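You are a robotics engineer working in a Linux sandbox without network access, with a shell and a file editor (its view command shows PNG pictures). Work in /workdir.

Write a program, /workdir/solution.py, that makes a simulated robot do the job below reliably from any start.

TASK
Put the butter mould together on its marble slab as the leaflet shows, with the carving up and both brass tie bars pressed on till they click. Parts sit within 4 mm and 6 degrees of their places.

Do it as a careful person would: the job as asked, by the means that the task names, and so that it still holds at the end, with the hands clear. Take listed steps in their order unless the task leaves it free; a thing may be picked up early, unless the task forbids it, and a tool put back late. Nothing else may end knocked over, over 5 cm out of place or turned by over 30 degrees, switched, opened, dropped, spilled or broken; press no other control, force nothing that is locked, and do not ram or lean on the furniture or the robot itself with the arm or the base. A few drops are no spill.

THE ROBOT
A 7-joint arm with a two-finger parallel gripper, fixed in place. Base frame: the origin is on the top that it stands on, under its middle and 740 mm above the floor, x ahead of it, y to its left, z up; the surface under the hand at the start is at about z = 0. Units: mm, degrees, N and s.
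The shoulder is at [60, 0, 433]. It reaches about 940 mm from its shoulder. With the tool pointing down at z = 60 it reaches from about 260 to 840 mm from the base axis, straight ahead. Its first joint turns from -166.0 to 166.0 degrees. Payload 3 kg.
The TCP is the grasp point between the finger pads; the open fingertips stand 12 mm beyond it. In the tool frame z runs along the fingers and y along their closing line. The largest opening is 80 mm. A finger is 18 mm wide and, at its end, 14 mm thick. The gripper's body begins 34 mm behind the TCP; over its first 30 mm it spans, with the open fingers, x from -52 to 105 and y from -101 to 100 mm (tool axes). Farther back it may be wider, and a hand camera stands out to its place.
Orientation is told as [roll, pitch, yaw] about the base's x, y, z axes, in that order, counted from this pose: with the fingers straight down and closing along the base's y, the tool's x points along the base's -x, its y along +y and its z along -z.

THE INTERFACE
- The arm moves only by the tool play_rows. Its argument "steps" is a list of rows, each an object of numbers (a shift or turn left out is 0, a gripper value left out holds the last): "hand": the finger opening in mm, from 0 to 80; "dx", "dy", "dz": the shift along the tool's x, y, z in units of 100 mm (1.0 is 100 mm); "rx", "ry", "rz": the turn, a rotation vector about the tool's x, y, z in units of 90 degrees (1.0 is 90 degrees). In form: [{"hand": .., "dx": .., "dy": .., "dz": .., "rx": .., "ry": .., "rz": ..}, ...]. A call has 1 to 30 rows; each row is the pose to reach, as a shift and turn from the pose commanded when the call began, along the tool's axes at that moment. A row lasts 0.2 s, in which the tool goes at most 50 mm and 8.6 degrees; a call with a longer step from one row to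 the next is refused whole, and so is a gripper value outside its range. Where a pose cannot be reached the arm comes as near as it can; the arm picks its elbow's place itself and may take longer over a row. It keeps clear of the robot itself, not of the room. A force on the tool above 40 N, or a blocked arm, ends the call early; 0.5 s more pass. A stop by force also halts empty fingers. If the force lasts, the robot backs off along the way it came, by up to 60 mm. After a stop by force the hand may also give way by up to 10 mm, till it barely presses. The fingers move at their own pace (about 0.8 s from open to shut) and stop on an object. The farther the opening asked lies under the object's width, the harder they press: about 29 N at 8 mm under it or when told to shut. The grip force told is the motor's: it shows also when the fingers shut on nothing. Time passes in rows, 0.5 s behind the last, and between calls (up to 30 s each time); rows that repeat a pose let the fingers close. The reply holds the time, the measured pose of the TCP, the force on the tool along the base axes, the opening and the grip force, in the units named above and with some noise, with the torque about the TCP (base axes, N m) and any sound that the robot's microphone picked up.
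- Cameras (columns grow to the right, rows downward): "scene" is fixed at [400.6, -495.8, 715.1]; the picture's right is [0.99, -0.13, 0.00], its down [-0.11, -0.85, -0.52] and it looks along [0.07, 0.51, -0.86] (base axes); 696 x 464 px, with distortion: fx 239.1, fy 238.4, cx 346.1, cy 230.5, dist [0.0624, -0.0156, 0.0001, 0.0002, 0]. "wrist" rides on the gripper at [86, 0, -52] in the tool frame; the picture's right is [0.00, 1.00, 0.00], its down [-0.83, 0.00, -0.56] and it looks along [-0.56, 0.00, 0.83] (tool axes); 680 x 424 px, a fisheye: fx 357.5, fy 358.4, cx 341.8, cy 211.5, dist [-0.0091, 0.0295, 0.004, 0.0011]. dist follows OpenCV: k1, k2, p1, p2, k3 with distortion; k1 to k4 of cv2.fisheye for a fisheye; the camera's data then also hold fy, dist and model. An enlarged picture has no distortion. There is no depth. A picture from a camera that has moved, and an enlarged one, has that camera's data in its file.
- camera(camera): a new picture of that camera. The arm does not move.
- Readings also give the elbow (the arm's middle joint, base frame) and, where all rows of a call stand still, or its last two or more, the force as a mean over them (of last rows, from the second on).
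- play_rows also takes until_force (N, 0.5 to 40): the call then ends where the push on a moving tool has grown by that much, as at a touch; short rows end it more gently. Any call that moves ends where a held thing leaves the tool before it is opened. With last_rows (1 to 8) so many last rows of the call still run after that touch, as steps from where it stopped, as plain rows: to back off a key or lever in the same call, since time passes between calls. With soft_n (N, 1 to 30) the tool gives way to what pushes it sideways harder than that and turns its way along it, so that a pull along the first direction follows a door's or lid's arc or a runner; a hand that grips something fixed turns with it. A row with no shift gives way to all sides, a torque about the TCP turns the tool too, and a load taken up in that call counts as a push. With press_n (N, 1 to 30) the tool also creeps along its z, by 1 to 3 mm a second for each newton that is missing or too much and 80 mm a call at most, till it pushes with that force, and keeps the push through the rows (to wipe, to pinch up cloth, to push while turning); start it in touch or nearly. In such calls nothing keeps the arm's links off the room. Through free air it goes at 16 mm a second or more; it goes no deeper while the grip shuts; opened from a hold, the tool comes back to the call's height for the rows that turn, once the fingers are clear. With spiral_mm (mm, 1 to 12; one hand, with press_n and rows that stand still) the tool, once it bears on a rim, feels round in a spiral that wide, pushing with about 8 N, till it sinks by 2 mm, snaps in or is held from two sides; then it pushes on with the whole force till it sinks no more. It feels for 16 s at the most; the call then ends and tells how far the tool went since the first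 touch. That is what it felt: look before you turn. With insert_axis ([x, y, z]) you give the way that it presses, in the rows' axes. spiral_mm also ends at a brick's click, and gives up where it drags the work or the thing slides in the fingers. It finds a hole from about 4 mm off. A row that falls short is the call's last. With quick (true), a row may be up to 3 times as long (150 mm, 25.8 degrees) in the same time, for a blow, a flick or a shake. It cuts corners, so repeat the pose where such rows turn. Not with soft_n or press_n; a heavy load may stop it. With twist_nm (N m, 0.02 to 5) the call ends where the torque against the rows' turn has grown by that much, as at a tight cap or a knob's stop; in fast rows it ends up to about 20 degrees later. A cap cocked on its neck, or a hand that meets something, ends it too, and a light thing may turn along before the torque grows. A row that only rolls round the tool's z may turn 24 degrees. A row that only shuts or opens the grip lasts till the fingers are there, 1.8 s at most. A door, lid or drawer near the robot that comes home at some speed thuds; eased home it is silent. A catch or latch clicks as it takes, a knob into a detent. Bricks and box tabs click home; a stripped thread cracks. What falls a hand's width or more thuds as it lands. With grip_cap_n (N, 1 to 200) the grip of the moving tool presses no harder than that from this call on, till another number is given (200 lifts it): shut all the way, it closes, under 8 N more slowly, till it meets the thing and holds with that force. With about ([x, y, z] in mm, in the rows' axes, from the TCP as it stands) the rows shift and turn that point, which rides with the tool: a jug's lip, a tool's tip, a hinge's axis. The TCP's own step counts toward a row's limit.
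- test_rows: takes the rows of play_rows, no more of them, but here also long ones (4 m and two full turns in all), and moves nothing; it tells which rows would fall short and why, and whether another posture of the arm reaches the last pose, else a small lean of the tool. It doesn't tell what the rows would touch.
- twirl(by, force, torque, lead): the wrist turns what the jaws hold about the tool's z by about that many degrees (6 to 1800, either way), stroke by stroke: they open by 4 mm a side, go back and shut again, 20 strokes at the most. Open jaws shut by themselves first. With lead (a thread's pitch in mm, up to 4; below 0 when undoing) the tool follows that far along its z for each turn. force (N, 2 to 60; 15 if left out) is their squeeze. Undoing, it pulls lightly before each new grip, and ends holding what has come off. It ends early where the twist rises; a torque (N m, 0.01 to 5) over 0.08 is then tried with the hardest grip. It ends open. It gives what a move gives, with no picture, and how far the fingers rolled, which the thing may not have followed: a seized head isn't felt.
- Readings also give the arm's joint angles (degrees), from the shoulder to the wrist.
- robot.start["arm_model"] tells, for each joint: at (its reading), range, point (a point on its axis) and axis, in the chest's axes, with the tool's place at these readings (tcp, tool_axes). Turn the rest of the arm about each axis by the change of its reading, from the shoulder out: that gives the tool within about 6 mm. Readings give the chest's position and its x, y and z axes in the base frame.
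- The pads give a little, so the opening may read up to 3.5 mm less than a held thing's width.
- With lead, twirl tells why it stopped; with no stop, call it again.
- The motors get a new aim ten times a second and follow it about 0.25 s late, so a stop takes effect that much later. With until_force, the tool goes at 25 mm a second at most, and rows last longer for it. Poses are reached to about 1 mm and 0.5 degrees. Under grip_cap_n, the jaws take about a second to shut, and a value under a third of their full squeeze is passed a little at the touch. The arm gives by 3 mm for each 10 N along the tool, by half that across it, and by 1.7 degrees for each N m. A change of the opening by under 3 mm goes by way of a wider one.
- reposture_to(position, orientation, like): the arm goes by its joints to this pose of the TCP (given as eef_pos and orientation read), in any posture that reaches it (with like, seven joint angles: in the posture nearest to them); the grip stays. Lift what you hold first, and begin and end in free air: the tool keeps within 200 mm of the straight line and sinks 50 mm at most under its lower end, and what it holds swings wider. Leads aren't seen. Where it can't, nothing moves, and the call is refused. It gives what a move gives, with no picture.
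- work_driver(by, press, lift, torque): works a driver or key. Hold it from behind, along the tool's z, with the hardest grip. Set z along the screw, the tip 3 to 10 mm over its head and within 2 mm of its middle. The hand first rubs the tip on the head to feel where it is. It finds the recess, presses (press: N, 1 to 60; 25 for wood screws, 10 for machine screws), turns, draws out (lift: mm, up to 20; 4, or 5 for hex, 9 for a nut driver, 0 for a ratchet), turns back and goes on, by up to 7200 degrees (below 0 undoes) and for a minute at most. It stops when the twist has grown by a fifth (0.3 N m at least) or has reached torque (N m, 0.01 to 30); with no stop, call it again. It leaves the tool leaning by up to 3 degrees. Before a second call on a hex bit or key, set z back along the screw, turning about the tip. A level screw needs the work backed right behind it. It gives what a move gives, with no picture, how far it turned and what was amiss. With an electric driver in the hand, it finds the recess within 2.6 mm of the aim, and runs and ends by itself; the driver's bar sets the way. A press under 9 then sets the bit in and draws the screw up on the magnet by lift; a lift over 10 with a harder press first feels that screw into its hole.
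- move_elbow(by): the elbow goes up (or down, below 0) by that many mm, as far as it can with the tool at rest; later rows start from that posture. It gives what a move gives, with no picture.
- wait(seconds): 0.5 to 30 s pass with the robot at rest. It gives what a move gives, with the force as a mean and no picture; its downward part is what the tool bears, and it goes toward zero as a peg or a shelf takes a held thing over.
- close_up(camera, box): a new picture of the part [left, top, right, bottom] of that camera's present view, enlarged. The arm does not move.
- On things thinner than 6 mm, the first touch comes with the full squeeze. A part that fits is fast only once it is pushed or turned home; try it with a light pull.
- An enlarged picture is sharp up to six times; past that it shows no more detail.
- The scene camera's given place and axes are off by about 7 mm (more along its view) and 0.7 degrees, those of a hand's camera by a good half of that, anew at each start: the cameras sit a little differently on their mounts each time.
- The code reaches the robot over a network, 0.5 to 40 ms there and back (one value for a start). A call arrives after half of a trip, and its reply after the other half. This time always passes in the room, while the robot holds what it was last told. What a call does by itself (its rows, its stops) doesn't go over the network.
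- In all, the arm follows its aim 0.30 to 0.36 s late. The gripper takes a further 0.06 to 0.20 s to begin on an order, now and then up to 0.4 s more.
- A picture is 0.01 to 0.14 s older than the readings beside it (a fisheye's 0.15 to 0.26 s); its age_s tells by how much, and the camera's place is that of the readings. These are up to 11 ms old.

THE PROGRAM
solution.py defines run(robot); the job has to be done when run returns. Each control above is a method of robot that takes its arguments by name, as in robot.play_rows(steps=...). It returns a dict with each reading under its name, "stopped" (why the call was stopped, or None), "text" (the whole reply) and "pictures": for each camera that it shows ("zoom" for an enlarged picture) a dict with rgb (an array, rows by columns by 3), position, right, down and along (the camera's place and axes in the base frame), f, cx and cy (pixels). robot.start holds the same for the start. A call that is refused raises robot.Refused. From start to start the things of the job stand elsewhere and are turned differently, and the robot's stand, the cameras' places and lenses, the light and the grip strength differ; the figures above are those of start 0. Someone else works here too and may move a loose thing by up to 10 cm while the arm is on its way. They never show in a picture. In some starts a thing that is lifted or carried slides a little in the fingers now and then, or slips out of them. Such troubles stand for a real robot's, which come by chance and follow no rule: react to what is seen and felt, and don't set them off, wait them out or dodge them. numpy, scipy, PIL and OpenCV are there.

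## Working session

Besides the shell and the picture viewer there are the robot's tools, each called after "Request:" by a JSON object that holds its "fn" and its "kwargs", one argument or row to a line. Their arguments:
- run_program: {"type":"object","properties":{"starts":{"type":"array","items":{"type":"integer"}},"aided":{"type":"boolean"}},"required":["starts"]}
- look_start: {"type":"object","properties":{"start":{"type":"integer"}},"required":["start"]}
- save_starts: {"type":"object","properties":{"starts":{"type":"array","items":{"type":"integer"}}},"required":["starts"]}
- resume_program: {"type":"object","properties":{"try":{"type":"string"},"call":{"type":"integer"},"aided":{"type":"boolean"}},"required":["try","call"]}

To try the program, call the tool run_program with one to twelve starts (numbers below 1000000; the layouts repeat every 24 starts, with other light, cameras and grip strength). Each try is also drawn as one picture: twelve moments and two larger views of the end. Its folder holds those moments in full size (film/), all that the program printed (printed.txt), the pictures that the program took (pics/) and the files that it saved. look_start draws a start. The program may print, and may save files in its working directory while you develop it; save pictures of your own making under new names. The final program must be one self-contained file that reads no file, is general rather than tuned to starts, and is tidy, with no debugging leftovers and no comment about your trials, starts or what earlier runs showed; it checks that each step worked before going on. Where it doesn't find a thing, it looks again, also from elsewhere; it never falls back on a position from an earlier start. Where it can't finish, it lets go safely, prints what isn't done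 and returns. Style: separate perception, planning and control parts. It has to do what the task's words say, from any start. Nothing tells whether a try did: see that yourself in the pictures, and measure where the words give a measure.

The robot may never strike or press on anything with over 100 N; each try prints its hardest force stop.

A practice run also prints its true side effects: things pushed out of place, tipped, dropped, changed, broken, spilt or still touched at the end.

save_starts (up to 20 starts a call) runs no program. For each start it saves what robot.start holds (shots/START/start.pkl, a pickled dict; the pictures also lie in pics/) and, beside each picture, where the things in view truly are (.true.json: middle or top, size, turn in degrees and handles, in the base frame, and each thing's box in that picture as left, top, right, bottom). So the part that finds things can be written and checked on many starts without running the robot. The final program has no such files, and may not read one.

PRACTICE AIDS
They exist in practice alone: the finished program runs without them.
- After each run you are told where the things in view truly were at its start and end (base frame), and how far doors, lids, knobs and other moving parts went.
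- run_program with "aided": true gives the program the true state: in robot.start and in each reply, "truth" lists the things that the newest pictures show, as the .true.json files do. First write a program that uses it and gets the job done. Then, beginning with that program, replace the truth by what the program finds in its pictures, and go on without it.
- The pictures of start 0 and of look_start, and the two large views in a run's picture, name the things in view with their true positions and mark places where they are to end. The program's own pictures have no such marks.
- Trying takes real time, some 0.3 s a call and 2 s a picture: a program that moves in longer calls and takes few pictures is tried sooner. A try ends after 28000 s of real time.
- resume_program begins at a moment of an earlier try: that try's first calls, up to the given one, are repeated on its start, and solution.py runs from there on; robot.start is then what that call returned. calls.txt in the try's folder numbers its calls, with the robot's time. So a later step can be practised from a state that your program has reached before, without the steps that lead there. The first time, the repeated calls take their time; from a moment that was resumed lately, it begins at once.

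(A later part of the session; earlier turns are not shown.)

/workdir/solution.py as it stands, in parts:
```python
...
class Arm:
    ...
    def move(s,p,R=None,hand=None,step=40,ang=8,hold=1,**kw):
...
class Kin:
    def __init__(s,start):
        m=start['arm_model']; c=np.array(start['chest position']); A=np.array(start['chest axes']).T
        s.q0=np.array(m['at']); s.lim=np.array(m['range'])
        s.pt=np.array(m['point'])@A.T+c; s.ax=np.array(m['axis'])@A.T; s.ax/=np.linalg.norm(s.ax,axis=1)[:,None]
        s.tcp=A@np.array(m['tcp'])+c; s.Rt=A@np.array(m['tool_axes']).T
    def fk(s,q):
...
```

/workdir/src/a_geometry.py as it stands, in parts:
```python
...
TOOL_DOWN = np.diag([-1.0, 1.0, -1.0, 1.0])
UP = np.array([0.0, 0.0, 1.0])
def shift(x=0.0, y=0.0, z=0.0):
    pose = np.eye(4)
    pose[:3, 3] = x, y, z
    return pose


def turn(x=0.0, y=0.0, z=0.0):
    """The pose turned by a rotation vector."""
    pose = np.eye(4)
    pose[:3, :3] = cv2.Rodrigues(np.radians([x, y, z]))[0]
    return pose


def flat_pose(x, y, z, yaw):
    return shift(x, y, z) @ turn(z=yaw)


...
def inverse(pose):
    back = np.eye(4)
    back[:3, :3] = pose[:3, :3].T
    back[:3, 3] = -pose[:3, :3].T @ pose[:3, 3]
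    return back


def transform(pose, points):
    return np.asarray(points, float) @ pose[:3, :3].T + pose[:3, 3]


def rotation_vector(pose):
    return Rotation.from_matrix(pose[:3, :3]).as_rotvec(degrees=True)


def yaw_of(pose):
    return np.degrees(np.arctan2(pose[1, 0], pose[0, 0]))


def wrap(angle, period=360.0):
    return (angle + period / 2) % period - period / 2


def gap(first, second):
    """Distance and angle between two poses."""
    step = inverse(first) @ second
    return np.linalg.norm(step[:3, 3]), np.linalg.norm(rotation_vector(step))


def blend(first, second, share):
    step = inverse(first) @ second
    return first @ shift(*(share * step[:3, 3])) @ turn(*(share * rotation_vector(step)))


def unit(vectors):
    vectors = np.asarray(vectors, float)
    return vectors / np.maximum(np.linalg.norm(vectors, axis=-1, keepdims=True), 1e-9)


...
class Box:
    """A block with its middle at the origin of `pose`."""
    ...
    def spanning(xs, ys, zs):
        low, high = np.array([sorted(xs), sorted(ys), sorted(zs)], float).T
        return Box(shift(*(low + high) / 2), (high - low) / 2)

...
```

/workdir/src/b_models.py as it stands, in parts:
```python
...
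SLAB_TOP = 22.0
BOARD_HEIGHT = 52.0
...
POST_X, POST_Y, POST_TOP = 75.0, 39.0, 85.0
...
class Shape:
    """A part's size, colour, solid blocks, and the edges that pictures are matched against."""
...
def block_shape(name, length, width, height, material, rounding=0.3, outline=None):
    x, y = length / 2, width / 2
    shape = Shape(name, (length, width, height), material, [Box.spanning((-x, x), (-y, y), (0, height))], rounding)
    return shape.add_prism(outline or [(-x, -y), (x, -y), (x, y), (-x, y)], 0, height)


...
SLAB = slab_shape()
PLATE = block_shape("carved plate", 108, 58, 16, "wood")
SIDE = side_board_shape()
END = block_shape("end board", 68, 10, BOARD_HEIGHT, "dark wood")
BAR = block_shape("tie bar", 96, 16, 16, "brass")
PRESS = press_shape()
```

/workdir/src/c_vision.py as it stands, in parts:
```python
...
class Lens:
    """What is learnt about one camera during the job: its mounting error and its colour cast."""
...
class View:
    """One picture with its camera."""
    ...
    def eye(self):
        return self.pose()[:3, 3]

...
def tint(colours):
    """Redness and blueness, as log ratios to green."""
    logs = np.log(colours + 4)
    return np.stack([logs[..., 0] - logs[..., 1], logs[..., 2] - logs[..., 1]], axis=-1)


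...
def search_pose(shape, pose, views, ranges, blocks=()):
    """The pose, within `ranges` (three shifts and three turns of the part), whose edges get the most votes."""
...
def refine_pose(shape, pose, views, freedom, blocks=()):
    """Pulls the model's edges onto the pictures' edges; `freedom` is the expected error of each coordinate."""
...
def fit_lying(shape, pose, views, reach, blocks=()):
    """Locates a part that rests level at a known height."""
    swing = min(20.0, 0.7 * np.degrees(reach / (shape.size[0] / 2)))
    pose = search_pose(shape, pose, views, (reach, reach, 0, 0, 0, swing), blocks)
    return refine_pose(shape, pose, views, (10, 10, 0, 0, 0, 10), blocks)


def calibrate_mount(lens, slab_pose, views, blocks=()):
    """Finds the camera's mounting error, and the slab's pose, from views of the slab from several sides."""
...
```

View /workdir/v/press.png

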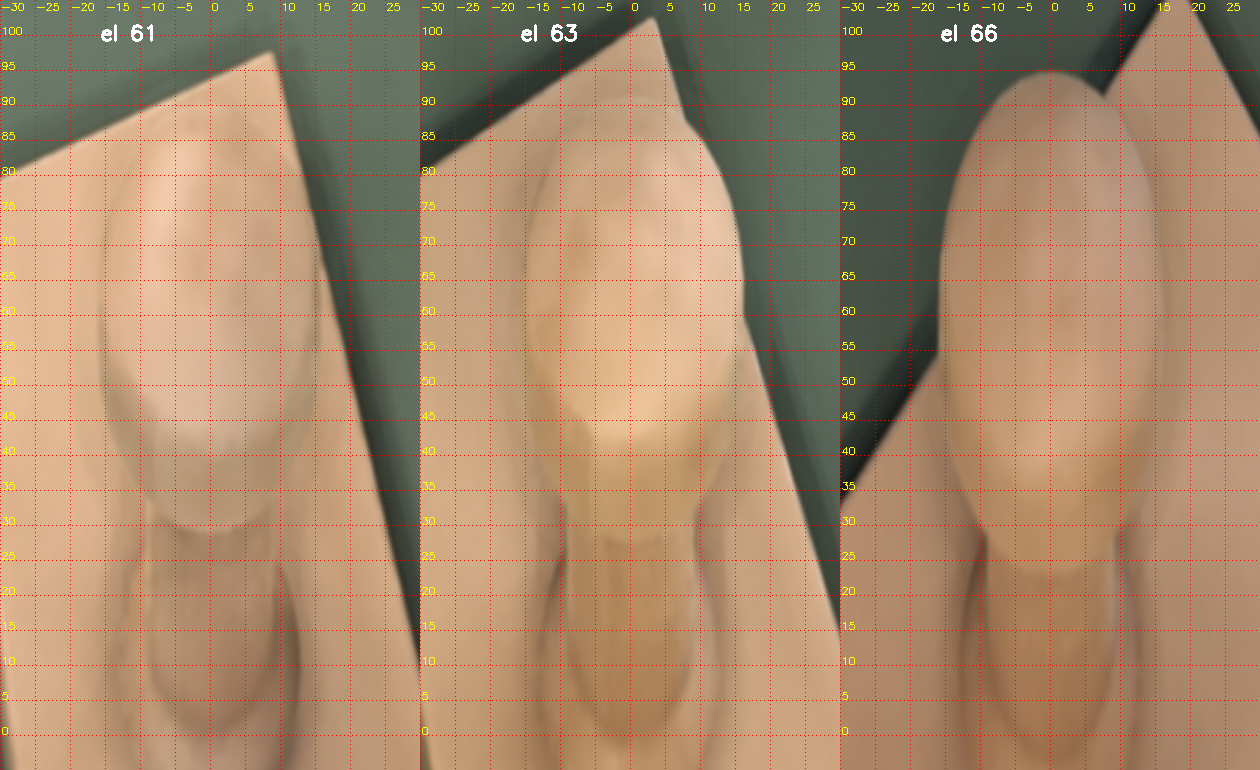

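```bash
cd /workdir && cat > src/e_planning.py <<'EOF'


# ======================================================================================
# Planning: kinematics, clearance, grasps and routes
# ======================================================================================

HAND_BODY = [Box.spanning((-24, 24), (-101, 101), (-60, -34)), Box.spanning((-32, 32), (-101, 101), (-100, -60)),
             Box.spanning((-52, -30), (-18, 18), (-102, -56)), Box.spanning((72, 106), (-14, 14), (-80, -42)),
             Box.spanning((30, 90), (-10, 10), (-102, -66)), Box.spanning((-46, 46), (-104, 104), (-150, -100))]
ROBOT_BASE = [Box.spanning((-215, 146), (-130, 215), (75, 100)), Box.spanning((-100, 100), (-100, 100), (0, 75)),
              Box.spanning((-90, 135), (-80, 80), (100, 400))]
TABLE = Box.spanning((-2000, 2000), (-2000, 2000), (-100, 0))
FINGERTIP = 12.0
WIDEST = 80.0
HOVER = 70.0


def finger_blocks(opening):
    layers = ((14, FINGERTIP, -12), (20, -12, -22), (26, -22, -34))
    return [Box.spanning((-9, 9), (side * opening / 2, side * (opening / 2 + thickness)), (low, high))
            for side in (-1, 1) for thickness, low, high in layers]


def moved(blocks, pose):
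    return [block.moved(pose) for block in blocks]


def separation(first, second):
    """A lower bound on the distance between two lists of blocks; negative where they overlap."""
    if not first or not second:
        return np.inf
    poses = [np.array([block.pose for block in blocks]) for blocks in (first, second)]
    halves = [np.array([block.half for block in blocks]) for blocks in (first, second)]
    own, other = np.broadcast_arrays(poses[0][:, None, :3, :3].swapaxes(-1, -2), poses[1][None, :, :3, :3].swapaxes(-1, -2))
    crossed = np.cross(own[:, :, :, None], other[:, :, None]).reshape(len(first), len(second), 9, 3)
    axes = np.concatenate([own, other, crossed], axis=2)
    length = np.linalg.norm(axes, axis=-1)
    offset = poses[1][None, :, None, :3, 3] - poses[0][:, None, None, :3, 3]
    apart = np.abs((axes * offset).sum(axis=-1))
    apart -= (np.abs(axes @ own.swapaxes(-1, -2)) * halves[0][:, None, None]).sum(axis=-1)
    apart -= (np.abs(axes @ other.swapaxes(-1, -2)) * halves[1][None, :, None]).sum(axis=-1)
    return np.where(length > 1e-3, apart / np.maximum(length, 1e-3), -np.inf).max(axis=-1).min()


class Kinematics:
    LINK_RADIUS = 62.0
    JOINT_MARGIN = np.array([4, 3, 4, 12, 4, 4, 6])

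    def __init__(self, start):
        model = start["arm_model"]
        chest = shift(*start["chest position"])
        chest[:3, :3] = np.transpose(start["chest axes"])
        tool = shift(*model["tcp"])
        tool[:3, :3] = np.transpose(model["tool_axes"])
        self.tool = chest @ tool
        self.rest = np.array(model["at"], float)
        self.points = transform(chest, model["point"])
        self.axes = unit(model["axis"]) @ chest[:3, :3].T
        self.low, self.high = np.transpose(model["range"]) + np.array([[1], [-1]]) * self.JOINT_MARGIN
        self.high[3] = model["range"][3][1] - 1
        self.shoulder = self.points[0]

    def forward(self, joints):
        """The tool's pose, and a point on and the direction of each joint's axis."""
        chain, points, axes = np.eye(4), [], []
        for point, axis, angle in zip(self.points, self.axes, joints - self.rest):
            points.append(chain[:3, :3] @ point + chain[:3, 3])
            axes.append(chain[:3, :3] @ axis)
            step = turn(*(angle * axis))
            step[:3, 3] = point - step[:3, :3] @ point
            chain = chain @ step
        return chain @ self.tool, np.array(points), np.array(axes)

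    def bearing(self, point):
        return np.degrees(np.arctan2(point[1] - self.shoulder[1], point[0] - self.shoulder[0]))

    def solve(self, pose, near=None):
        """Joint angles for a pose, with the elbow as upright as may be; None if it is out of reach."""
        if near is None:
            bearing = self.bearing(pose[:3, 3])
            middle = (self.low[6] + self.high[6]) / 2
            near = [bearing, 20, 0, 120, 0, 40, middle + wrap(bearing - yaw_of(pose @ TOOL_DOWN) - middle)]
        joints = np.clip(near, self.low, self.high)
        for iteration in range(40):
            tool, points, axes = self.forward(joints)
            error = np.r_[(pose[:3, 3] - tool[:3, 3]) / 300, cv2.Rodrigues(pose[:3, :3] @ tool[:3, :3].T)[0].ravel()]
            if iteration > 3 and np.linalg.norm(error) < 1e-3:
                return joints
            jacobian = np.r_[np.cross(axes, tool[:3, 3] - points).T / 300, axes.T]
            upright = -0.5 * np.radians(joints[2]) * np.eye(7)[2] * (iteration < 12)
            for _ in range(2):
                step = upright + jacobian.T @ np.linalg.solve(jacobian @ jacobian.T + 1e-4 * np.eye(6),
                                                              error - jacobian @ upright)
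                jacobian[:, ((joints <= self.low) & (step < 0)) | ((joints >= self.high) & (step > 0))] = 0
            joints = np.clip(joints + np.degrees(step) * min(1, 0.3 / max(np.abs(step).max(), 1e-9)), self.low, self.high)
        return None

    def link_points(self, joints):
        """Points along the middle of the forearm and the wrist."""
        _, points, axes = self.forward(joints)
        return np.r_[np.linspace(points[3], points[4], 6), [points[6] - 60 * axes[6], points[6] - 110 * axes[6]]]


@dataclass
class Grasp:
    """`grip` is the tool's pose in the part's frame once the part hangs in the fingers."""
    grip: np.ndarray
    pick: np.ndarray
    opening: float
    seat: np.ndarray = None


@dataclass
class Handling:
    """Where a kind of part may be held, and how deep its seat is entered from above."""
    width: float
    opening: float
    heights: tuple
    offsets: tuple
    entry: float
    yaws: tuple = (0, 180)
    rolls: tuple = (0,)


LEANS = (0, 5, -5, 10, -10, 15, -15, 20, -20, 24, -24)
HANDLING = {
    PLATE.name: Handling(58, 76, (15,), (0, 15, -15, 30, -30, 40, -40), 7),
    SIDE.name: Handling(18, 34, (38, 46), (12, -12, 30, -30, 42, -42, 74, -74), POST_TOP - SLAB_TOP, rolls=LEANS),
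    END.name: Handling(10, 26, (40, 46), (0, 12, -12), BOARD_HEIGHT, rolls=LEANS),
    BAR.name: Handling(16, 36, (15,), (0, 12, -12, 24, -24), POST_TOP - SLAB_TOP - BOARD_HEIGHT),
    PRESS.name: Handling(30, 52, (61,), (0,), BOARD_HEIGHT, yaws=tuple(range(0, 360, 45))),
}


class Planner:
    def __init__(self, kinematics):
        self.kinematics = kinematics

    def fits(self, pose, opening, obstacles, margin, load=()):
        """Whether the hand, and what it carries, keeps clear of the obstacles and off the table."""
        fingers, body = moved(finger_blocks(opening), pose), moved(HAND_BODY, pose)
        return (separation(body, obstacles + ROBOT_BASE + [TABLE]) > margin + 2 and separation(fingers, [TABLE]) > 1
                and separation(fingers + moved(load, pose), obstacles + ROBOT_BASE) > margin)

    def posture(self, pose, obstacles, near=None):
        joints = self.kinematics.solve(pose, near)
        return joints if joints is not None and self.links_clear(joints, obstacles) else None

    def links_clear(self, joints, obstacles):
        points = self.kinematics.link_points(joints)
        return all(block.distance(points).min() > Kinematics.LINK_RADIUS for block in obstacles)

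    def can_pass(self, poses, opening, obstacles, margin):
        """Whether the hand can go through these neighbouring poses in one posture."""
        if not all(self.fits(pose, opening, obstacles, margin) for pose in poses):
            return False
        joints = None
        for pose in poses:
            joints = self.posture(pose, obstacles, joints)
            if joints is None:
                return False
        return True

    def can_place(self, shape, grip, place, obstacles):
        handling = HANDLING[shape.name]
        heights = np.linspace(0, handling.entry + HOVER, 4)
        return self.can_pass([shift(z=height) @ place @ grip for height in heights], handling.width + 10, obstacles, 0.5)

    def grasps(self, shape, pose, obstacles):
        """The grasps that the hand can reach and lift with, the plainest first."""
        handling = HANDLING[shape.name]
        pitches = (0, 10, -10, 20, -20, 30, -30, 40, -40)
        options = itertools.product(handling.heights, handling.offsets, handling.yaws, pitches, handling.rolls)

        def awkwardness(option):
            height, offset, yaw, pitch, roll = option
            camera_side = -np.cos(np.radians(yaw))
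            bearing = self.kinematics.bearing(pose[:3, 3])
            wrist_turn = abs(wrap(bearing - yaw_of(pose) - yaw + 45))
            return (abs(offset - handling.offsets[0] * camera_side) / 3 + abs(pitch) + 3 * abs(roll)
                    + (height - handling.heights[0]) + wrist_turn / 60)

        for height, offset, yaw, pitch, roll in sorted(options, key=awkwardness):
            rise = 9 * abs(np.sin(np.radians(pitch))) * (height < 2 * FINGERTIP)
            centre = shift(offset, 0, height + rise) @ turn(z=yaw)
            pick = pose @ centre @ turn(x=roll) @ turn(y=pitch) @ TOOL_DOWN
            opening = min(WIDEST, handling.opening + 0.3 * abs(roll))
            path = [pick, pick @ shift(z=-HOVER / 2), pick @ shift(z=-HOVER), shift(z=HOVER) @ pick]
            if self.can_pass(path, opening, obstacles, 2.0):
                yield Grasp(centre @ turn(y=pitch) @ TOOL_DOWN, pick, opening)

    def route(self, start, goal, opening, obstacles, load=()):
        """Postures to pass through, from the joint angles `start` to the pose `goal`; None if there is no way."""
        end = self.posture(goal, obstacles)
        if end is None:
            return None
        here = self.kinematics.forward(start)[0]

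        def raised(pose, joints, height):
            if pose[2, 3] > height - 20:
                return []
            inward = unit((self.kinematics.shoulder - pose[:3, 3]) * (1, 1, 0))
            for retreat in (0, 60, -60, 120):
                lifted = self.posture(shift(*(retreat * inward + (height - pose[2, 3]) * UP)) @ pose, obstacles, joints)
                if lifted is not None:
                    return [lifted]
            return []

        for height in (0, 180, 240, 320, 420, 500):
            postures = [start] + raised(here, start, height) + raised(goal, end, height) + [end]
            if all(self.sweep_clear(a, b, opening, obstacles, load) for a, b in zip(postures, postures[1:])):
                return [stop for a, b in zip(postures, postures[1:]) for stop in self.stops(a, b)]
        return None

    @staticmethod
    def stops(first, second):
        """Cuts a long swing into legs, so that the arm keeps to the way that was checked."""
        legs = int(np.ceil(np.abs((second - first) / (50, 40, 60, 60, 80, 60, 150)).max() + 1e-6))
        return list(np.linspace(first, second, legs + 1)[1:])

    def sweep_clear(self, first, second, opening, obstacles, load):
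        ends = [self.kinematics.forward(joints)[0] for joints in (first, second)]
        count = int(np.abs((second - first) / (2.5, 2.5, 4, 3, 8, 8, 12)).max()) + 2
        for joints in np.linspace(first, second, count + 1)[1:-1]:
            pose = self.kinematics.forward(joints)[0]
            margin = min(20.0, 0.15 * min(gap(pose, end)[0] for end in ends))
            if not (self.fits(pose, opening, obstacles, margin, load) and self.links_clear(joints, obstacles)):
                return False
        return True
EOF
cat > src/f_control.py <<'EOF'


# ======================================================================================
# Control
# ======================================================================================


class Trouble(Exception):
    """A step did not work."""


class Arm:
    ROW_TURN = 7.0
    ROWS = 30

    def __init__(self, robot):
        self.robot = robot
        self.kinematics = Kinematics(robot.start)
        self.read(robot.start)

    def read(self, reply):
        self.pose = shift(*reply["eef_pos"])
        self.pose[:3, :3] = Rotation.from_euler("xyz", reply["orientation"], degrees=True).as_matrix() @ TOOL_DOWN[:3, :3]
        self.joints = np.array(reply["joint angles"], float)
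        self.opening = reply["opening"]
        self.force = np.array(reply.get("mean force", reply["wrist_force"]), float)
        self.stopped = reply.get("stopped")
        self.text = reply["text"]

    def rest(self, seconds=0.5):
        self.read(self.robot.wait(seconds=seconds))

    def play(self, steps, hand=None, **options):
        """Runs rows, given as poses in the tool's present frame."""
        rows = []
        for step in steps:
            values = np.r_[step[:3, 3] / 100, rotation_vector(step) / 90]
            rows.append(dict(zip(("dx", "dy", "dz", "rx", "ry", "rz"), values.tolist())))
            if hand is not None:
                rows[-1]["hand"] = float(hand)
        self.read(self.robot.play_rows(steps=rows, **options))

    def grip(self, opening, **options):
        self.play([np.eye(4)] * 4, opening, **options)

    def glide(self, target, stride=15.0, **options):
        """Goes straight to the target, `stride` mm a row; tells whether it got there without being stopped."""
        while True:
            step = inverse(self.pose) @ target
            distance, angle = gap(self.pose, target)
            count = int(np.ceil(max(distance / stride, angle / min(self.ROW_TURN, stride), 1)))
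            self.play([blend(np.eye(4), step, (row + 1) / count) for row in range(min(count, self.ROWS))], **options)
            if self.stopped or count <= self.ROWS or gap(self.pose, target)[0] > distance - stride:
                return not self.stopped

    def settle(self, target, tolerance=0.5, **options):
        """Takes out the error that joint friction leaves after a move."""
        for _ in range(6):
            distance, angle = gap(self.pose, target)
            if distance < tolerance and angle < 0.7 * tolerance:
                break
            if not self.glide(blend(self.pose, target, 0.7), **options):
                return False
        return True

    def swing(self, joints):
        pose = self.kinematics.forward(joints)[0]
        self.swing_to(pose, joints)

    def swing_to(self, pose, joints):
        orientation = Rotation.from_matrix((pose @ TOOL_DOWN)[:3, :3]).as_euler("xyz", degrees=True)
        self.read(self.robot.reposture_to(position=pose[:3, 3].tolist(), orientation=orientation.tolist(),
                                          like=joints.tolist()))
EOF
cat > phys1.py <<'EOF'

np.set_printoptions(precision=1,suppress=True,linewidth=170)
from PIL import Image
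import pickle
SH={'marble slab':SLAB,'carved plate':PLATE,'grooved side board':SIDE,'dark end board':END,'brass tie bar':BAR,'butter press':PRESS}
def true_pose(t):
    return flat_pose(*t['centre'][:2],t['foot_top_z'][0],t['yaw']+(90 if t['name'] in('dark end board','brass tie bar') else 0))
CAMERA=shift(86,0,-52); CAMERA[:3,:3]=np.array([[0,1,0],[-0.8277,0,-0.5613],[-0.5613,0,0.8277]]).T
def run(robot):
    arm=Arm(robot); K=arm.kinematics; P=Planner(K); lens=Lens(); N=[0]; store=[]
    def extra():
        keys=('t:','eef_pos','orientation','wrist_force','ft_torque','opening','gripper_force','joint angles','elbow','chest','mean force','truth')
        return ' | '.join(l for l in arm.text.split('\n') if not l.startswith(keys))
    def say(*a): print(*a,'pos',arm.pose[:3,3],'F',arm.force,'op',arm.opening,arm.stopped or '',extra())
    def go(pose,obst=[],load=()):
        r=P.route(arm.joints,pose,arm.opening,obst,load)
        for q in r[:-1]: arm.swing(q)
        arm.swing_to(pose,r[-1])
    def look(covers=(),tag=''):
        arm.rest(); d=robot.camera(camera='wrist'); p=d['pictures']['wrist']
        store.append(dict(pic=p,tool=arm.pose,opening=arm.opening,tag=tag,truth=d.get('truth'),mount=lens.mount.copy(),tint=lens.table_tint))
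        pickle.dump(store,open('looks.pkl','wb'))
        return View(p,lens,moved(finger_blocks(arm.opening),arm.pose)+list(covers)),d.get('truth')
    def cam(X,dist,yaw,pitch):
        R=turn(z=yaw)@turn(y=pitch)@TOOL_DOWN
        return shift(*X)@R@shift(*(-CAMERA[:3,3]-dist*CAMERA[:3,2]))
    things={}
    arm.glide(shift(z=400-arm.pose[2,3])@arm.pose,40)
    vs=[]
    for az in (-50,0,50):
        R=turn(z=az)@turn(y=25)@TOOL_DOWN
        go(shift(60+400*np.cos(np.radians(az)),400*np.sin(np.radians(az)),500)@R@shift(-86,0,52))
        v,tr=look(tag='survey'); vs.append(v)
        for t in tr: things[(t['name'],round(t['centre'][0]/10),round(t['centre'][1]/10))]=t
    T=np.concatenate([tint(v.rgb[::4,::4]).reshape(-1,2) for v in vs]); T=T[(T[:,0]<-0.04)&(T[:,1]<0.02)]; lens.table_tint=np.median(T,0)
    items=[[SH[t['name']],true_pose(t)] for t in things.values() if t['name'] in SH]
    fixed=[Box(flat_pose(*t['centre'],t['yaw']),np.array(t['size'])/2) for t in things.values() if t['name'] not in SH]
    print([i[0].name for i in items],len(fixed))
    slab=[i for i in items if i[0] is SLAB][0]
    def obst(ex=None): return fixed+[b for i in items if i is not ex for b in moved(i[0].blocks,i[1])]
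    X=slab[1][:3,3]+11*UP; az=K.bearing(X); vs=[]
    for dyaw,pitch,dist in ((-90,15,380),(0,30,420),(0,10,250),(90,15,380)):
        try: go(cam(X,dist,az+dyaw,pitch),obst())
        except Exception as e: print('skip',e); continue
        vs.append(look(tag='cal')[0])
    f=calibrate_mount(lens,slab[1],vs); print('cal',lens.mount,f.support,f.pose[:2,3]-slab[1][:2,3],yaw_of(f.pose)-yaw_of(slab[1])); slab[1]=f.pose
    seats=[(PLATE,[flat_pose(0,0,22,a) for a in(0,180)]),(SIDE,[flat_pose(0,-39,22,0)]),(SIDE,[flat_pose(0,39,22,180)]),
      (END,[flat_pose(60,0,22,a) for a in(90,-90)]),(END,[flat_pose(-60,0,22,a) for a in(90,-90)]),
      (BAR,[flat_pose(75,0,74,a) for a in(90,-90)]),(BAR,[flat_pose(-75,0,74,a) for a in(90,-90)]),(PRESS,[flat_pose(0,0,38,a) for a in(0,180)])]
    done=[]
    for shape,ss in seats:
        it=[i for i in items if i[0] is shape and not any(i is d for d in done)][0]; H=HANDLING[shape.name]
        print('=====',shape.name)
        for g in P.grasps(shape,it[1],obst(it)):
            ok=[s for s in ss if P.can_place(shape,g.grip,slab[1]@s,obst(it))]
            if ok: seat=ok[0]; break
        print('grip',g.grip[:3,3],rotation_vector(g.grip@TOOL_DOWN))
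        arm.grip(g.opening)
        go(g.pick@shift(z=-HOVER),obst()); v,_=look(tag='hover '+shape.name)
        f=fit_lying(shape,it[1],[v],6,[b for i in items if i is not it for b in moved(i[0].blocks,i[1])]); print('fit',f.support,f.count,f.doubt,f.pose[:2,3]-it[1][:2,3],wrap(yaw_of(f.pose)-yaw_of(it[1])))
        pick=f.pose@inverse(it[1])@g.pick; it[1]=f.pose
        arm.glide(pick@shift(z=-35),8,until_force=8); arm.settle(pick@shift(z=-35),1.0)
        arm.glide(pick,3,until_force=8); say('down',(inverse(pick)@arm.pose)[:3,3]); arm.settle(pick,0.7)
        arm.grip(0); say('grip',(inverse(pick)@arm.pose)[:3,3])
        held=inverse(arm.pose)@it[1]; held[1,3]=0 if shape is not PRESS else held[1,3]
        arm.glide(shift(z=HOVER)@arm.pose,8); say('lift')
        v,_=look(tag='held '+shape.name)
        f=refine_pose(shape,search_pose(shape,arm.pose@held,[v],(6,0,4,0,4,0)),[v],(5,.5,3,1,3,1)); d=inverse(arm.pose@held)@f.pose; print('held',f.support,f.count,f.doubt,d[:3,3],rotation_vector(d))
        place=slab[1]@seat@inverse(held)
        go(shift(z=H.entry+HOVER)@place,obst(it),moved(shape.blocks,held)); say('carried')
        v,_=look(tag='over '+shape.name)
        f=refine_pose(shape,search_pose(shape,arm.pose@held,[v],(6,0,4,0,4,0)),[v],(5,.5,3,1,3,1)); d=inverse(arm.pose@held)@f.pose; print('held',f.support,f.count,f.doubt,d[:3,3],rotation_vector(d))
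        if f.support>0.5: held=inverse(arm.pose)@f.pose
        v.covers+=moved(shape.blocks,f.pose)
        f=refine_pose(SLAB,slab[1],[v],(3,3,1,0,0,1),obst(slab)[len(fixed):]); d=inverse(slab[1])@f.pose; print('slab',f.support,f.count,f.doubt,d[:3,3],rotation_vector(d))
        slab[1]=f.pose; slab[1][2,3]=0
        place=slab[1]@seat@inverse(held)
        def err(): 
            d=inverse(slab[1]@seat)@arm.pose@held; return np.r_[d[:3,3],rotation_vector(d)]
        arm.glide(shift(z=H.entry+10)@place,8); arm.settle(shift(z=H.entry+10)@place,0.5); say('above',err())
        look(tag='above '+shape.name)
        for h in (6,3,0,-3,-6):
            t=shift(z=H.entry+h)@place; t2=blend(shift(z=t[2,3]-arm.pose[2,3])@arm.pose,t,0.6)
            arm.glide(t2,1.5,until_force=8); say(' ',h,err())
            if arm.stopped: break
        for k in range(4):
            arm.glide(shift(z=max(-20,place[2,3]-4-arm.pose[2,3]))@arm.pose,1.5,until_force=10 if shape is not BAR else 30); say(' push',err())
            if arm.stopped: break
        arm.rest(); say('rest',err())
        look(tag='in '+shape.name)
        arm.grip(H.width+10); say('open'); arm.glide(shift(z=60)@arm.pose,6); say('up')
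        it[1]=slab[1]@seat; done.append(it)
        if shape is BAR:
            arm.grip(0); t=slab[1]@seat@shift(z=16+12)@np.diag([*np.sign(np.diag(g.grip)[:3]),1])
            arm.glide(shift(z=12)@t,8); arm.glide(shift(z=-20)@t,1,until_force=30); say('press',arm.pose[2,3]-12-16); arm.rest(); say('rest')
            arm.glide(shift(z=60)@arm.pose,6)
        v,tr=look(tag='after '+shape.name)
        print([(t['centre'],t['yaw'],t['tilt'],t['foot_top_z']) for t in tr if SH.get(t['name']) is shape], it[1][:3,3])
    arm.glide(shift(z=100)@arm.pose,20)
EOF
cat src/a_geometry.py src/b_models.py src/c_vision.py src/e_planning.py src/f_control.py phys1.py > solution.py; python3 -c "
exec(open('solution.py').read())
import time
s=pickle.load(open('shots/9/start.pkl','rb')); K=Kinematics(s); P=Planner(K)
t=time.time(); print(K.solve(flat_pose(500,200,100,30)@TOOL_DOWN),time.time()-t)
t=time.time(); print(K.solve(flat_pose(900,200,100,30)@TOOL_DOWN),time.time()-t)
t=time.time(); g=next(P.grasps(PLATE,flat_pose(334,-92,0,-175),[])); print(g,time.time()-t)
t=time.time(); print(P.route(np.array(s['joint angles']),g.pick@shift(z=-70),80,[]),time.time()-t)
"
```

```text
[ 24.4  30.4  -0.  137.   -0.   12.6  -5.6] 0.005183696746826172
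None 0.03408193588256836
Grasp(grip=array([[ 1., -0.,  0.,  0.],
       [-0., -1.,  0.,  0.],
       [ 0.,  0., -1., 15.],
       [ 0.,  0.,  0.,  1.]]), pick=array([[ -1. ,  -0.1,   0. , 334. ],
       [ -0.1,   1. ,   0. , -92. ],
       [  0. ,   0. ,  -1. ,  15. ],
       [  0. ,   0. ,   0. ,   1. ]]), opening=76.0, seat=None) 0.0260162353515625
[array([-18.6,  25. ,  -0. , 168.2,  -0. , -13.2, -23.6])] 0.04777073860168457
```

Request:
{"fn": "run_program", "kwargs": {
  "starts": [9],
  "aided": true
}}

```text
start 9: the program crashed; ended at 35 s after 25 calls; force stops 0; side effects: none; picture: runs/011_start9/film.png
truly, at the start (base frame, mm): marble slab middle [407.0, 115.0, 43.0], turned -136.0 degrees; carved plate middle [334.0, -92.0, 8.0], turned -175.0 degrees; grooved side board middle [775.0, 316.0, 26.0], turned -56.0 degrees; dark end board middle [649.0, 184.0, 32.0], turned -114.0 degrees; grooved side board middle [551.0, 287.0, 26.0], turned -153.0 degrees; dark end board middle [630.0, 144.0, 32.0], turned -114.0 degrees; butter press middle [313.0, -278.0, 37.0], turned -154.0 degrees; brass tie bar middle [231.0, -188.0, 8.0], turned 143.0 degrees; brass tie bar middle [89.0, -252.0, 8.0], turned 39.0 degrees; board stand middle [660.0, 209.0, 9.0], turned -114.0 degrees; butter mould leaflet middle [614.0, -113.0, 133.0], turned -136.0 degrees
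truly, at the end (base frame, mm): marble slab middle [407.0, 115.0, 43.0], turned -136.0 degrees; carved plate middle [334.0, -92.0, 8.0], turned -175.0 degrees; grooved side board middle [775.0, 316.0, 26.0], turned -56.0 degrees; dark end board middle [649.0, 184.0, 32.0], turned -114.0 degrees; grooved side board middle [551.0, 287.0, 26.0], turned -153.0 degrees; dark end board middle [630.0, 144.0, 32.0], turned -114.0 degrees; butter press middle [313.0, -278.0, 37.0], turned -154.0 degrees; brass tie bar middle [231.0, -188.0, 8.0], turned 143.0 degrees; brass tie bar middle [89.0, -252.0, 8.0], turned 39.0 degrees; butter mould leaflet middle [614.0, -113.0, 133.0], turned -136.0 degrees; board stand middle [660.0, 209.0, 9.0], turned -114.0 degrees
['marble slab', 'carved plate', 'side board', 'end board', 'side board', 'end board', 'butter press', 'tie bar', 'tie bar'] 1
cal [-0.9 -2.9 -3.3 -0.5  0.2  0. ] 0.8434527200709985 [-0.2  1.3] -0.5122599131575214
===== carved plate
grip [ 0.  0. 15.] [  0.   0. 180.]
Traceback (most recent call last):
  File "solution.py", line 819, in run
    go(g.pick@shift(z=-HOVER),obst()); v,_=look(tag='hover '+shape.name)
    ~~^^^^^^^^^^^^^^^^^^^^^^^^^^^^^^^
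  File "solution.py", line 777, in go
    for q in r[:-1]: arm.swing(q)
             ~^^^^^
TypeError: 'NoneType' object is not subscriptable
```

```bash
cd /workdir && tail -5 runs/011_start9/calls.txt | cut -c1-400; python3 -c "
exec(open('solution.py').read())
import time
s=pickle.load(open('shots/9/start.pkl','rb')); K=Kinematics(s); P=Planner(K)
L=pickle.load(open('runs/011_start9/looks.pkl','rb'))
for l in L: print(l['tag'],l['tool'][:3,3],K.solve(l['tool']))
g=next(P.grasps(PLATE,flat_pose(334,-92,0,-175),[]))
q=K.solve(L[-1]['tool']); print(P.route(q,g.pick@shift(z=-70),76,[]))
print([ (t['name'],t['centre'],t['size']) for l in L[:3] for t in l['truth']])
"
```

```text
21 25.7 s camera
22 28.4 s reposture_to
23 29.4 s wait
24 29.5 s camera
25 35.1 s play_rows
survey [ 352.8 -349.4  416.6] [-50.    0.5  -0.  117.4  -0.   87.   -0.2]
survey [516.4  -0.1 416.3] [ -0.1   0.7  -0.  117.2   0.1  87.2  -0.2]
survey [352.7 349.5 416.5] [ 50.    0.6  -0.  117.3   0.1  87.2  -0.1]
cal [389.8 167.5 297.5] [ 21.9 -17.5   1.2 160.2  24.9  38.8  75. ]
cal [424.3 120.7 341.9] [ 18.4  -2.9   0.  133.6  -0.2  79.4   0.3]
cal [382.2 106.6 173. ] [ 18.3   4.7   0.  160.1   0.2  25.   -0.3]
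cal [424.2  62.4 297.4] [ 14.6 -17.6  -1.2 160.4 -24.6  38.6 -75.2]
[array([ -2. ,   3.7,  -0.6, 164.3, -12.3,  12.7, -49.4]), array([-18.6,  25. ,  -0. , 168.2,  -0. , -13.2, -23.6])]
[('marble slab', [407.0, 115.0, 43.0], [220.0, 140.0, 85.0]), ('carved plate', [334.0, -92.0, 8.0], [108.0, 58.0, 16.0]), ('grooved side board', [775.0, 316.0, 26.0], [170.0, 18.0, 52.0]), ('dark end board', [649.0, 184.0, 32.0], [10.0, 68.0, 52.0]), ('grooved side board', [551.0, 287.0, 26.0], [170.0, 18.0, 52.0]), ('dark end board', [630.0, 144.0, 32.0], [10.0, 68.0, 52.0]), ('butter press', [313.0, -278.0, 37.0], [107.0, 57.0, 74.0]), ('brass tie bar', [231.0, -188.0, 8.0], [16.0, 96.0, 16.0]), ('brass tie bar', [89.0, -252.0, 8.0], [16.0, 96.0, 16.0]), ('marble slab', [407.0, 115.0, 43.0], [220.0, 140.0, 85.0]), ('carved plate', [334.0, -92.0, 8.0], [108.0, 58.0, 16.0]), ('grooved side board', [775.0, 316.0, 26.0], [170.0, 18.0, 52.0]), ('dark end board', [649.0, 184.0, 32.0], [10.0, 68.0, 52.0]), ('grooved side board', [551.0, 287.0, 26.0], [170.0, 18.0, 52.0]), ('dark end board', [630.0, 144.0, 32.0], [10.0, 68.0, 52.0]), ('butter press', [313.0, -278.0, 37.0], [107.0, 57.0, 74.0]), ('brass tie bar', [231.0, -188.0, 8.0], [16.0, 96.0, 16.0]), ('brass tie bar', [89.0, -252.0, 8.0], [16.0, 96.0, 16.0]), ('butter mould leaflet', [614.0, -113.0, 133.0], [420.0, 193.0, 265.0]), ('marble slab', [407.0, 115.0, 43.0], [220.0, 140.0, 85.0]), ('carved plate', [334.0, -92.0, 8.0], [108.0, 58.0, 16.0]), ('grooved side board', [775.0, 316.0, 26.0], [170.0, 18.0, 52.0]), ('dark end board', [649.0, 184.0, 32.0], [10.0, 68.0, 52.0]), ('grooved side board', [551.0, 287.0, 26.0], [170.0, 18.0, 52.0]), ('dark end board', [630.0, 144.0, 32.0], [10.0, 68.0, 52.0]), ('butter press', [313.0, -278.0, 37.0],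 [107.0, 57.0, 74.0]), ('brass tie bar', [231.0, -188.0, 8.0], [16.0, 96.0, 16.0]), ('brass tie bar', [89.0, -252.0, 8.0], [16.0, 96.0, 16.0])]
```

```bash
cd /workdir && cat >> src/b_models.py <<'EOF'
STAND = block_shape("board stand", 190, 90, 18, "dark wood")

# The leaflet's frame has its origin in the middle of its foot line, y pointing away from the robot.
LEAFLET = Shape("leaflet", (420, 190, 265), "paper",
                [Box.spanning((-210, 210), (0, 100), (0, 306)).moved(turn(x=-30)),
                 Box.spanning((-210, 210), (130, 200), (0, 265))])
WALL = Box.spanning((-1500, 1500), (212, 600), (0, 360))
EOF
sed -i 's/JOINT_MARGIN = np.array(\[4, 3, 4, 12, 4, 4, 6\])/JOINT_MARGIN = np.array([4, 3, 4, 30, 4, 4, 6])/' src/e_planning.py
python3 - <<'EOF'
s=open('/workdir/phys1.py').read()
s=s.replace("""    fixed=[Box(flat_pose(*t['centre'],t['yaw']),np.array(t['size'])/2) for t in things.values() if t['name'] not in SH]
""","""    fixed=[b for t in things.values() if 'leaflet' in t['name'] for b in moved(LEAFLET.blocks+[WALL],flat_pose(*t['centre'][:2],0,t['yaw'])@shift(y=-97))]
""")
open('/workdir/phys1.py','w').write(s)
EOF
cat src/a_geometry.py src/b_models.py src/c_vision.py src/e_planning.py src/f_control.py phys1.py > solution.py
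```

```text
(no output)
```

Request:
{"fn": "run_program", "kwargs": {
  "starts": [9],
  "aided": true
}}

```text
start 9: the program crashed; ended at 328 s after 224 calls; force stops 0; side effects: bm tie0 is still touched; picture: runs/012_start9/film.png
truly, at the start (base frame, mm): marble slab middle [407.0, 115.0, 43.0], turned -136.0 degrees; carved plate middle [334.0, -92.0, 8.0], turned -175.0 degrees; grooved side board middle [775.0, 316.0, 26.0], turned -56.0 degrees; dark end board middle [649.0, 184.0, 32.0], turned -114.0 degrees; grooved side board middle [551.0, 287.0, 26.0], turned -153.0 degrees; dark end board middle [630.0, 144.0, 32.0], turned -114.0 degrees; butter press middle [313.0, -278.0, 37.0], turned -154.0 degrees; brass tie bar middle [231.0, -188.0, 8.0], turned 143.0 degrees; brass tie bar middle [89.0, -252.0, 8.0], turned 39.0 degrees; board stand middle [660.0, 209.0, 9.0], turned -114.0 degrees; butter mould leaflet middle [614.0, -113.0, 133.0], turned -136.0 degrees
truly, at the end (base frame, mm): marble slab middle [407.0, 115.0, 43.0], turned -136.0 degrees; grooved side board middle [435.0, 87.0, 50.0], turned 44.0 degrees; dark end board middle [451.0, 157.0, 50.0], turned -136.0 degrees; butter press middle [313.0, -278.0, 37.0], turned -154.0 degrees; brass tie bar middle [229.0, -187.0, 78.0], turned 143.0 degrees; brass tie bar middle [89.0, -252.0, 8.0], turned 39.0 degrees; butter mould leaflet middle [614.0, -113.0, 133.0], turned -136.0 degrees
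by as much as was asked; the commanded pose now lies on the row's line, as far along as the tool got joints allow a turn about the tool's z of: [100.0, -330.0] | stopped in row 6: the force on the tool changed by as much as was asked; the commanded pose now lies on the row's line, as far along as the tool got
rest [-1.1  0.   3.3  0.3 -0.1 -0.2] pos [450.1 157.3  64.7] F [-1.8  1.7  1. ] op 9.6  
open pos [451.  156.6  64.7] F [-0.1  0.4 -0. ] op 19.3  joints allow a turn about the tool's z of: [100.0, -330.0]
up pos [450.3 156.3 124.3] F [ 0.5  0.3 -0.3] op 19.3  joints allow a turn about the tool's z of: [100.0, -320.0]
[([366.0, 72.0, 83.0], -136.0, 38, [41.0, 125.0]), ([451.0, 157.0, 50.0], -136.0, 0, [24.0, 76.0])] [450.5 157.8  22. ]
===== tie bar
grip [-24.    0.   16.6] [-15.7   0.  179.3]
fit 0.879664394667197 70 0.40747012079317657 [-0.7  1. ] 0.12665009840759467
down [ 0.6  0.8 -0.6] pos [ 243.7 -167.7   17.3] F [ 0.5  0.7 -0.5] op 35.5  joints allow a turn about the tool's z of: [60.0, 0.0]
grip [-0.2 -0.1  0.4] pos [ 244.8 -167.7   16.1] F [0.1 0.4 0.7] op 15.7  joints allow a turn about the tool's z of: [60.0, 0.0]
lift pos [ 244.2 -167.1   85.9] F [-0.3  0.9 -2. ] op 15.7  joints allow a turn about the tool's z of: [260.0, -80.0]
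held 0.8912087771772933 54 0.7458457949467302 [ 0.1 -0.7 -0.8] [ 0.7 -0.5 -0.4]
Traceback (most recent call last):
  File "solution.py", line 837, in run
    go(shift(z=H.entry+HOVER)@place,obst(it),moved(shape.blocks,held)); say('carried')
    ~~^^^^^^^^^^^^^^^^^^^^^^^^^^^^^^^^^^^^^^^^^^^^^^^^^^^^^^^^^^^^^^^^
  File "solution.py", line 785, in go
    arm.swing_to(pose,r[-1])
    ~~~~~~~~~~~~^^^^^^^^^^^^
  File "solution.py", line 766, in swing_to
    self.read(self.robot.reposture_to(position=pose[:3, 3].tolist(), orientation=orientation.tolist(),
              ~~~~~~~~~~~~~~~~~~~~~~~^^^^^^^^^^^^^^^^^^^^^^^^^^^^^^^^^^^^^^^^^^^^^^^^^^^^^^^^^^^^^^^^^
Refused: it found no way there; nothing moved
```

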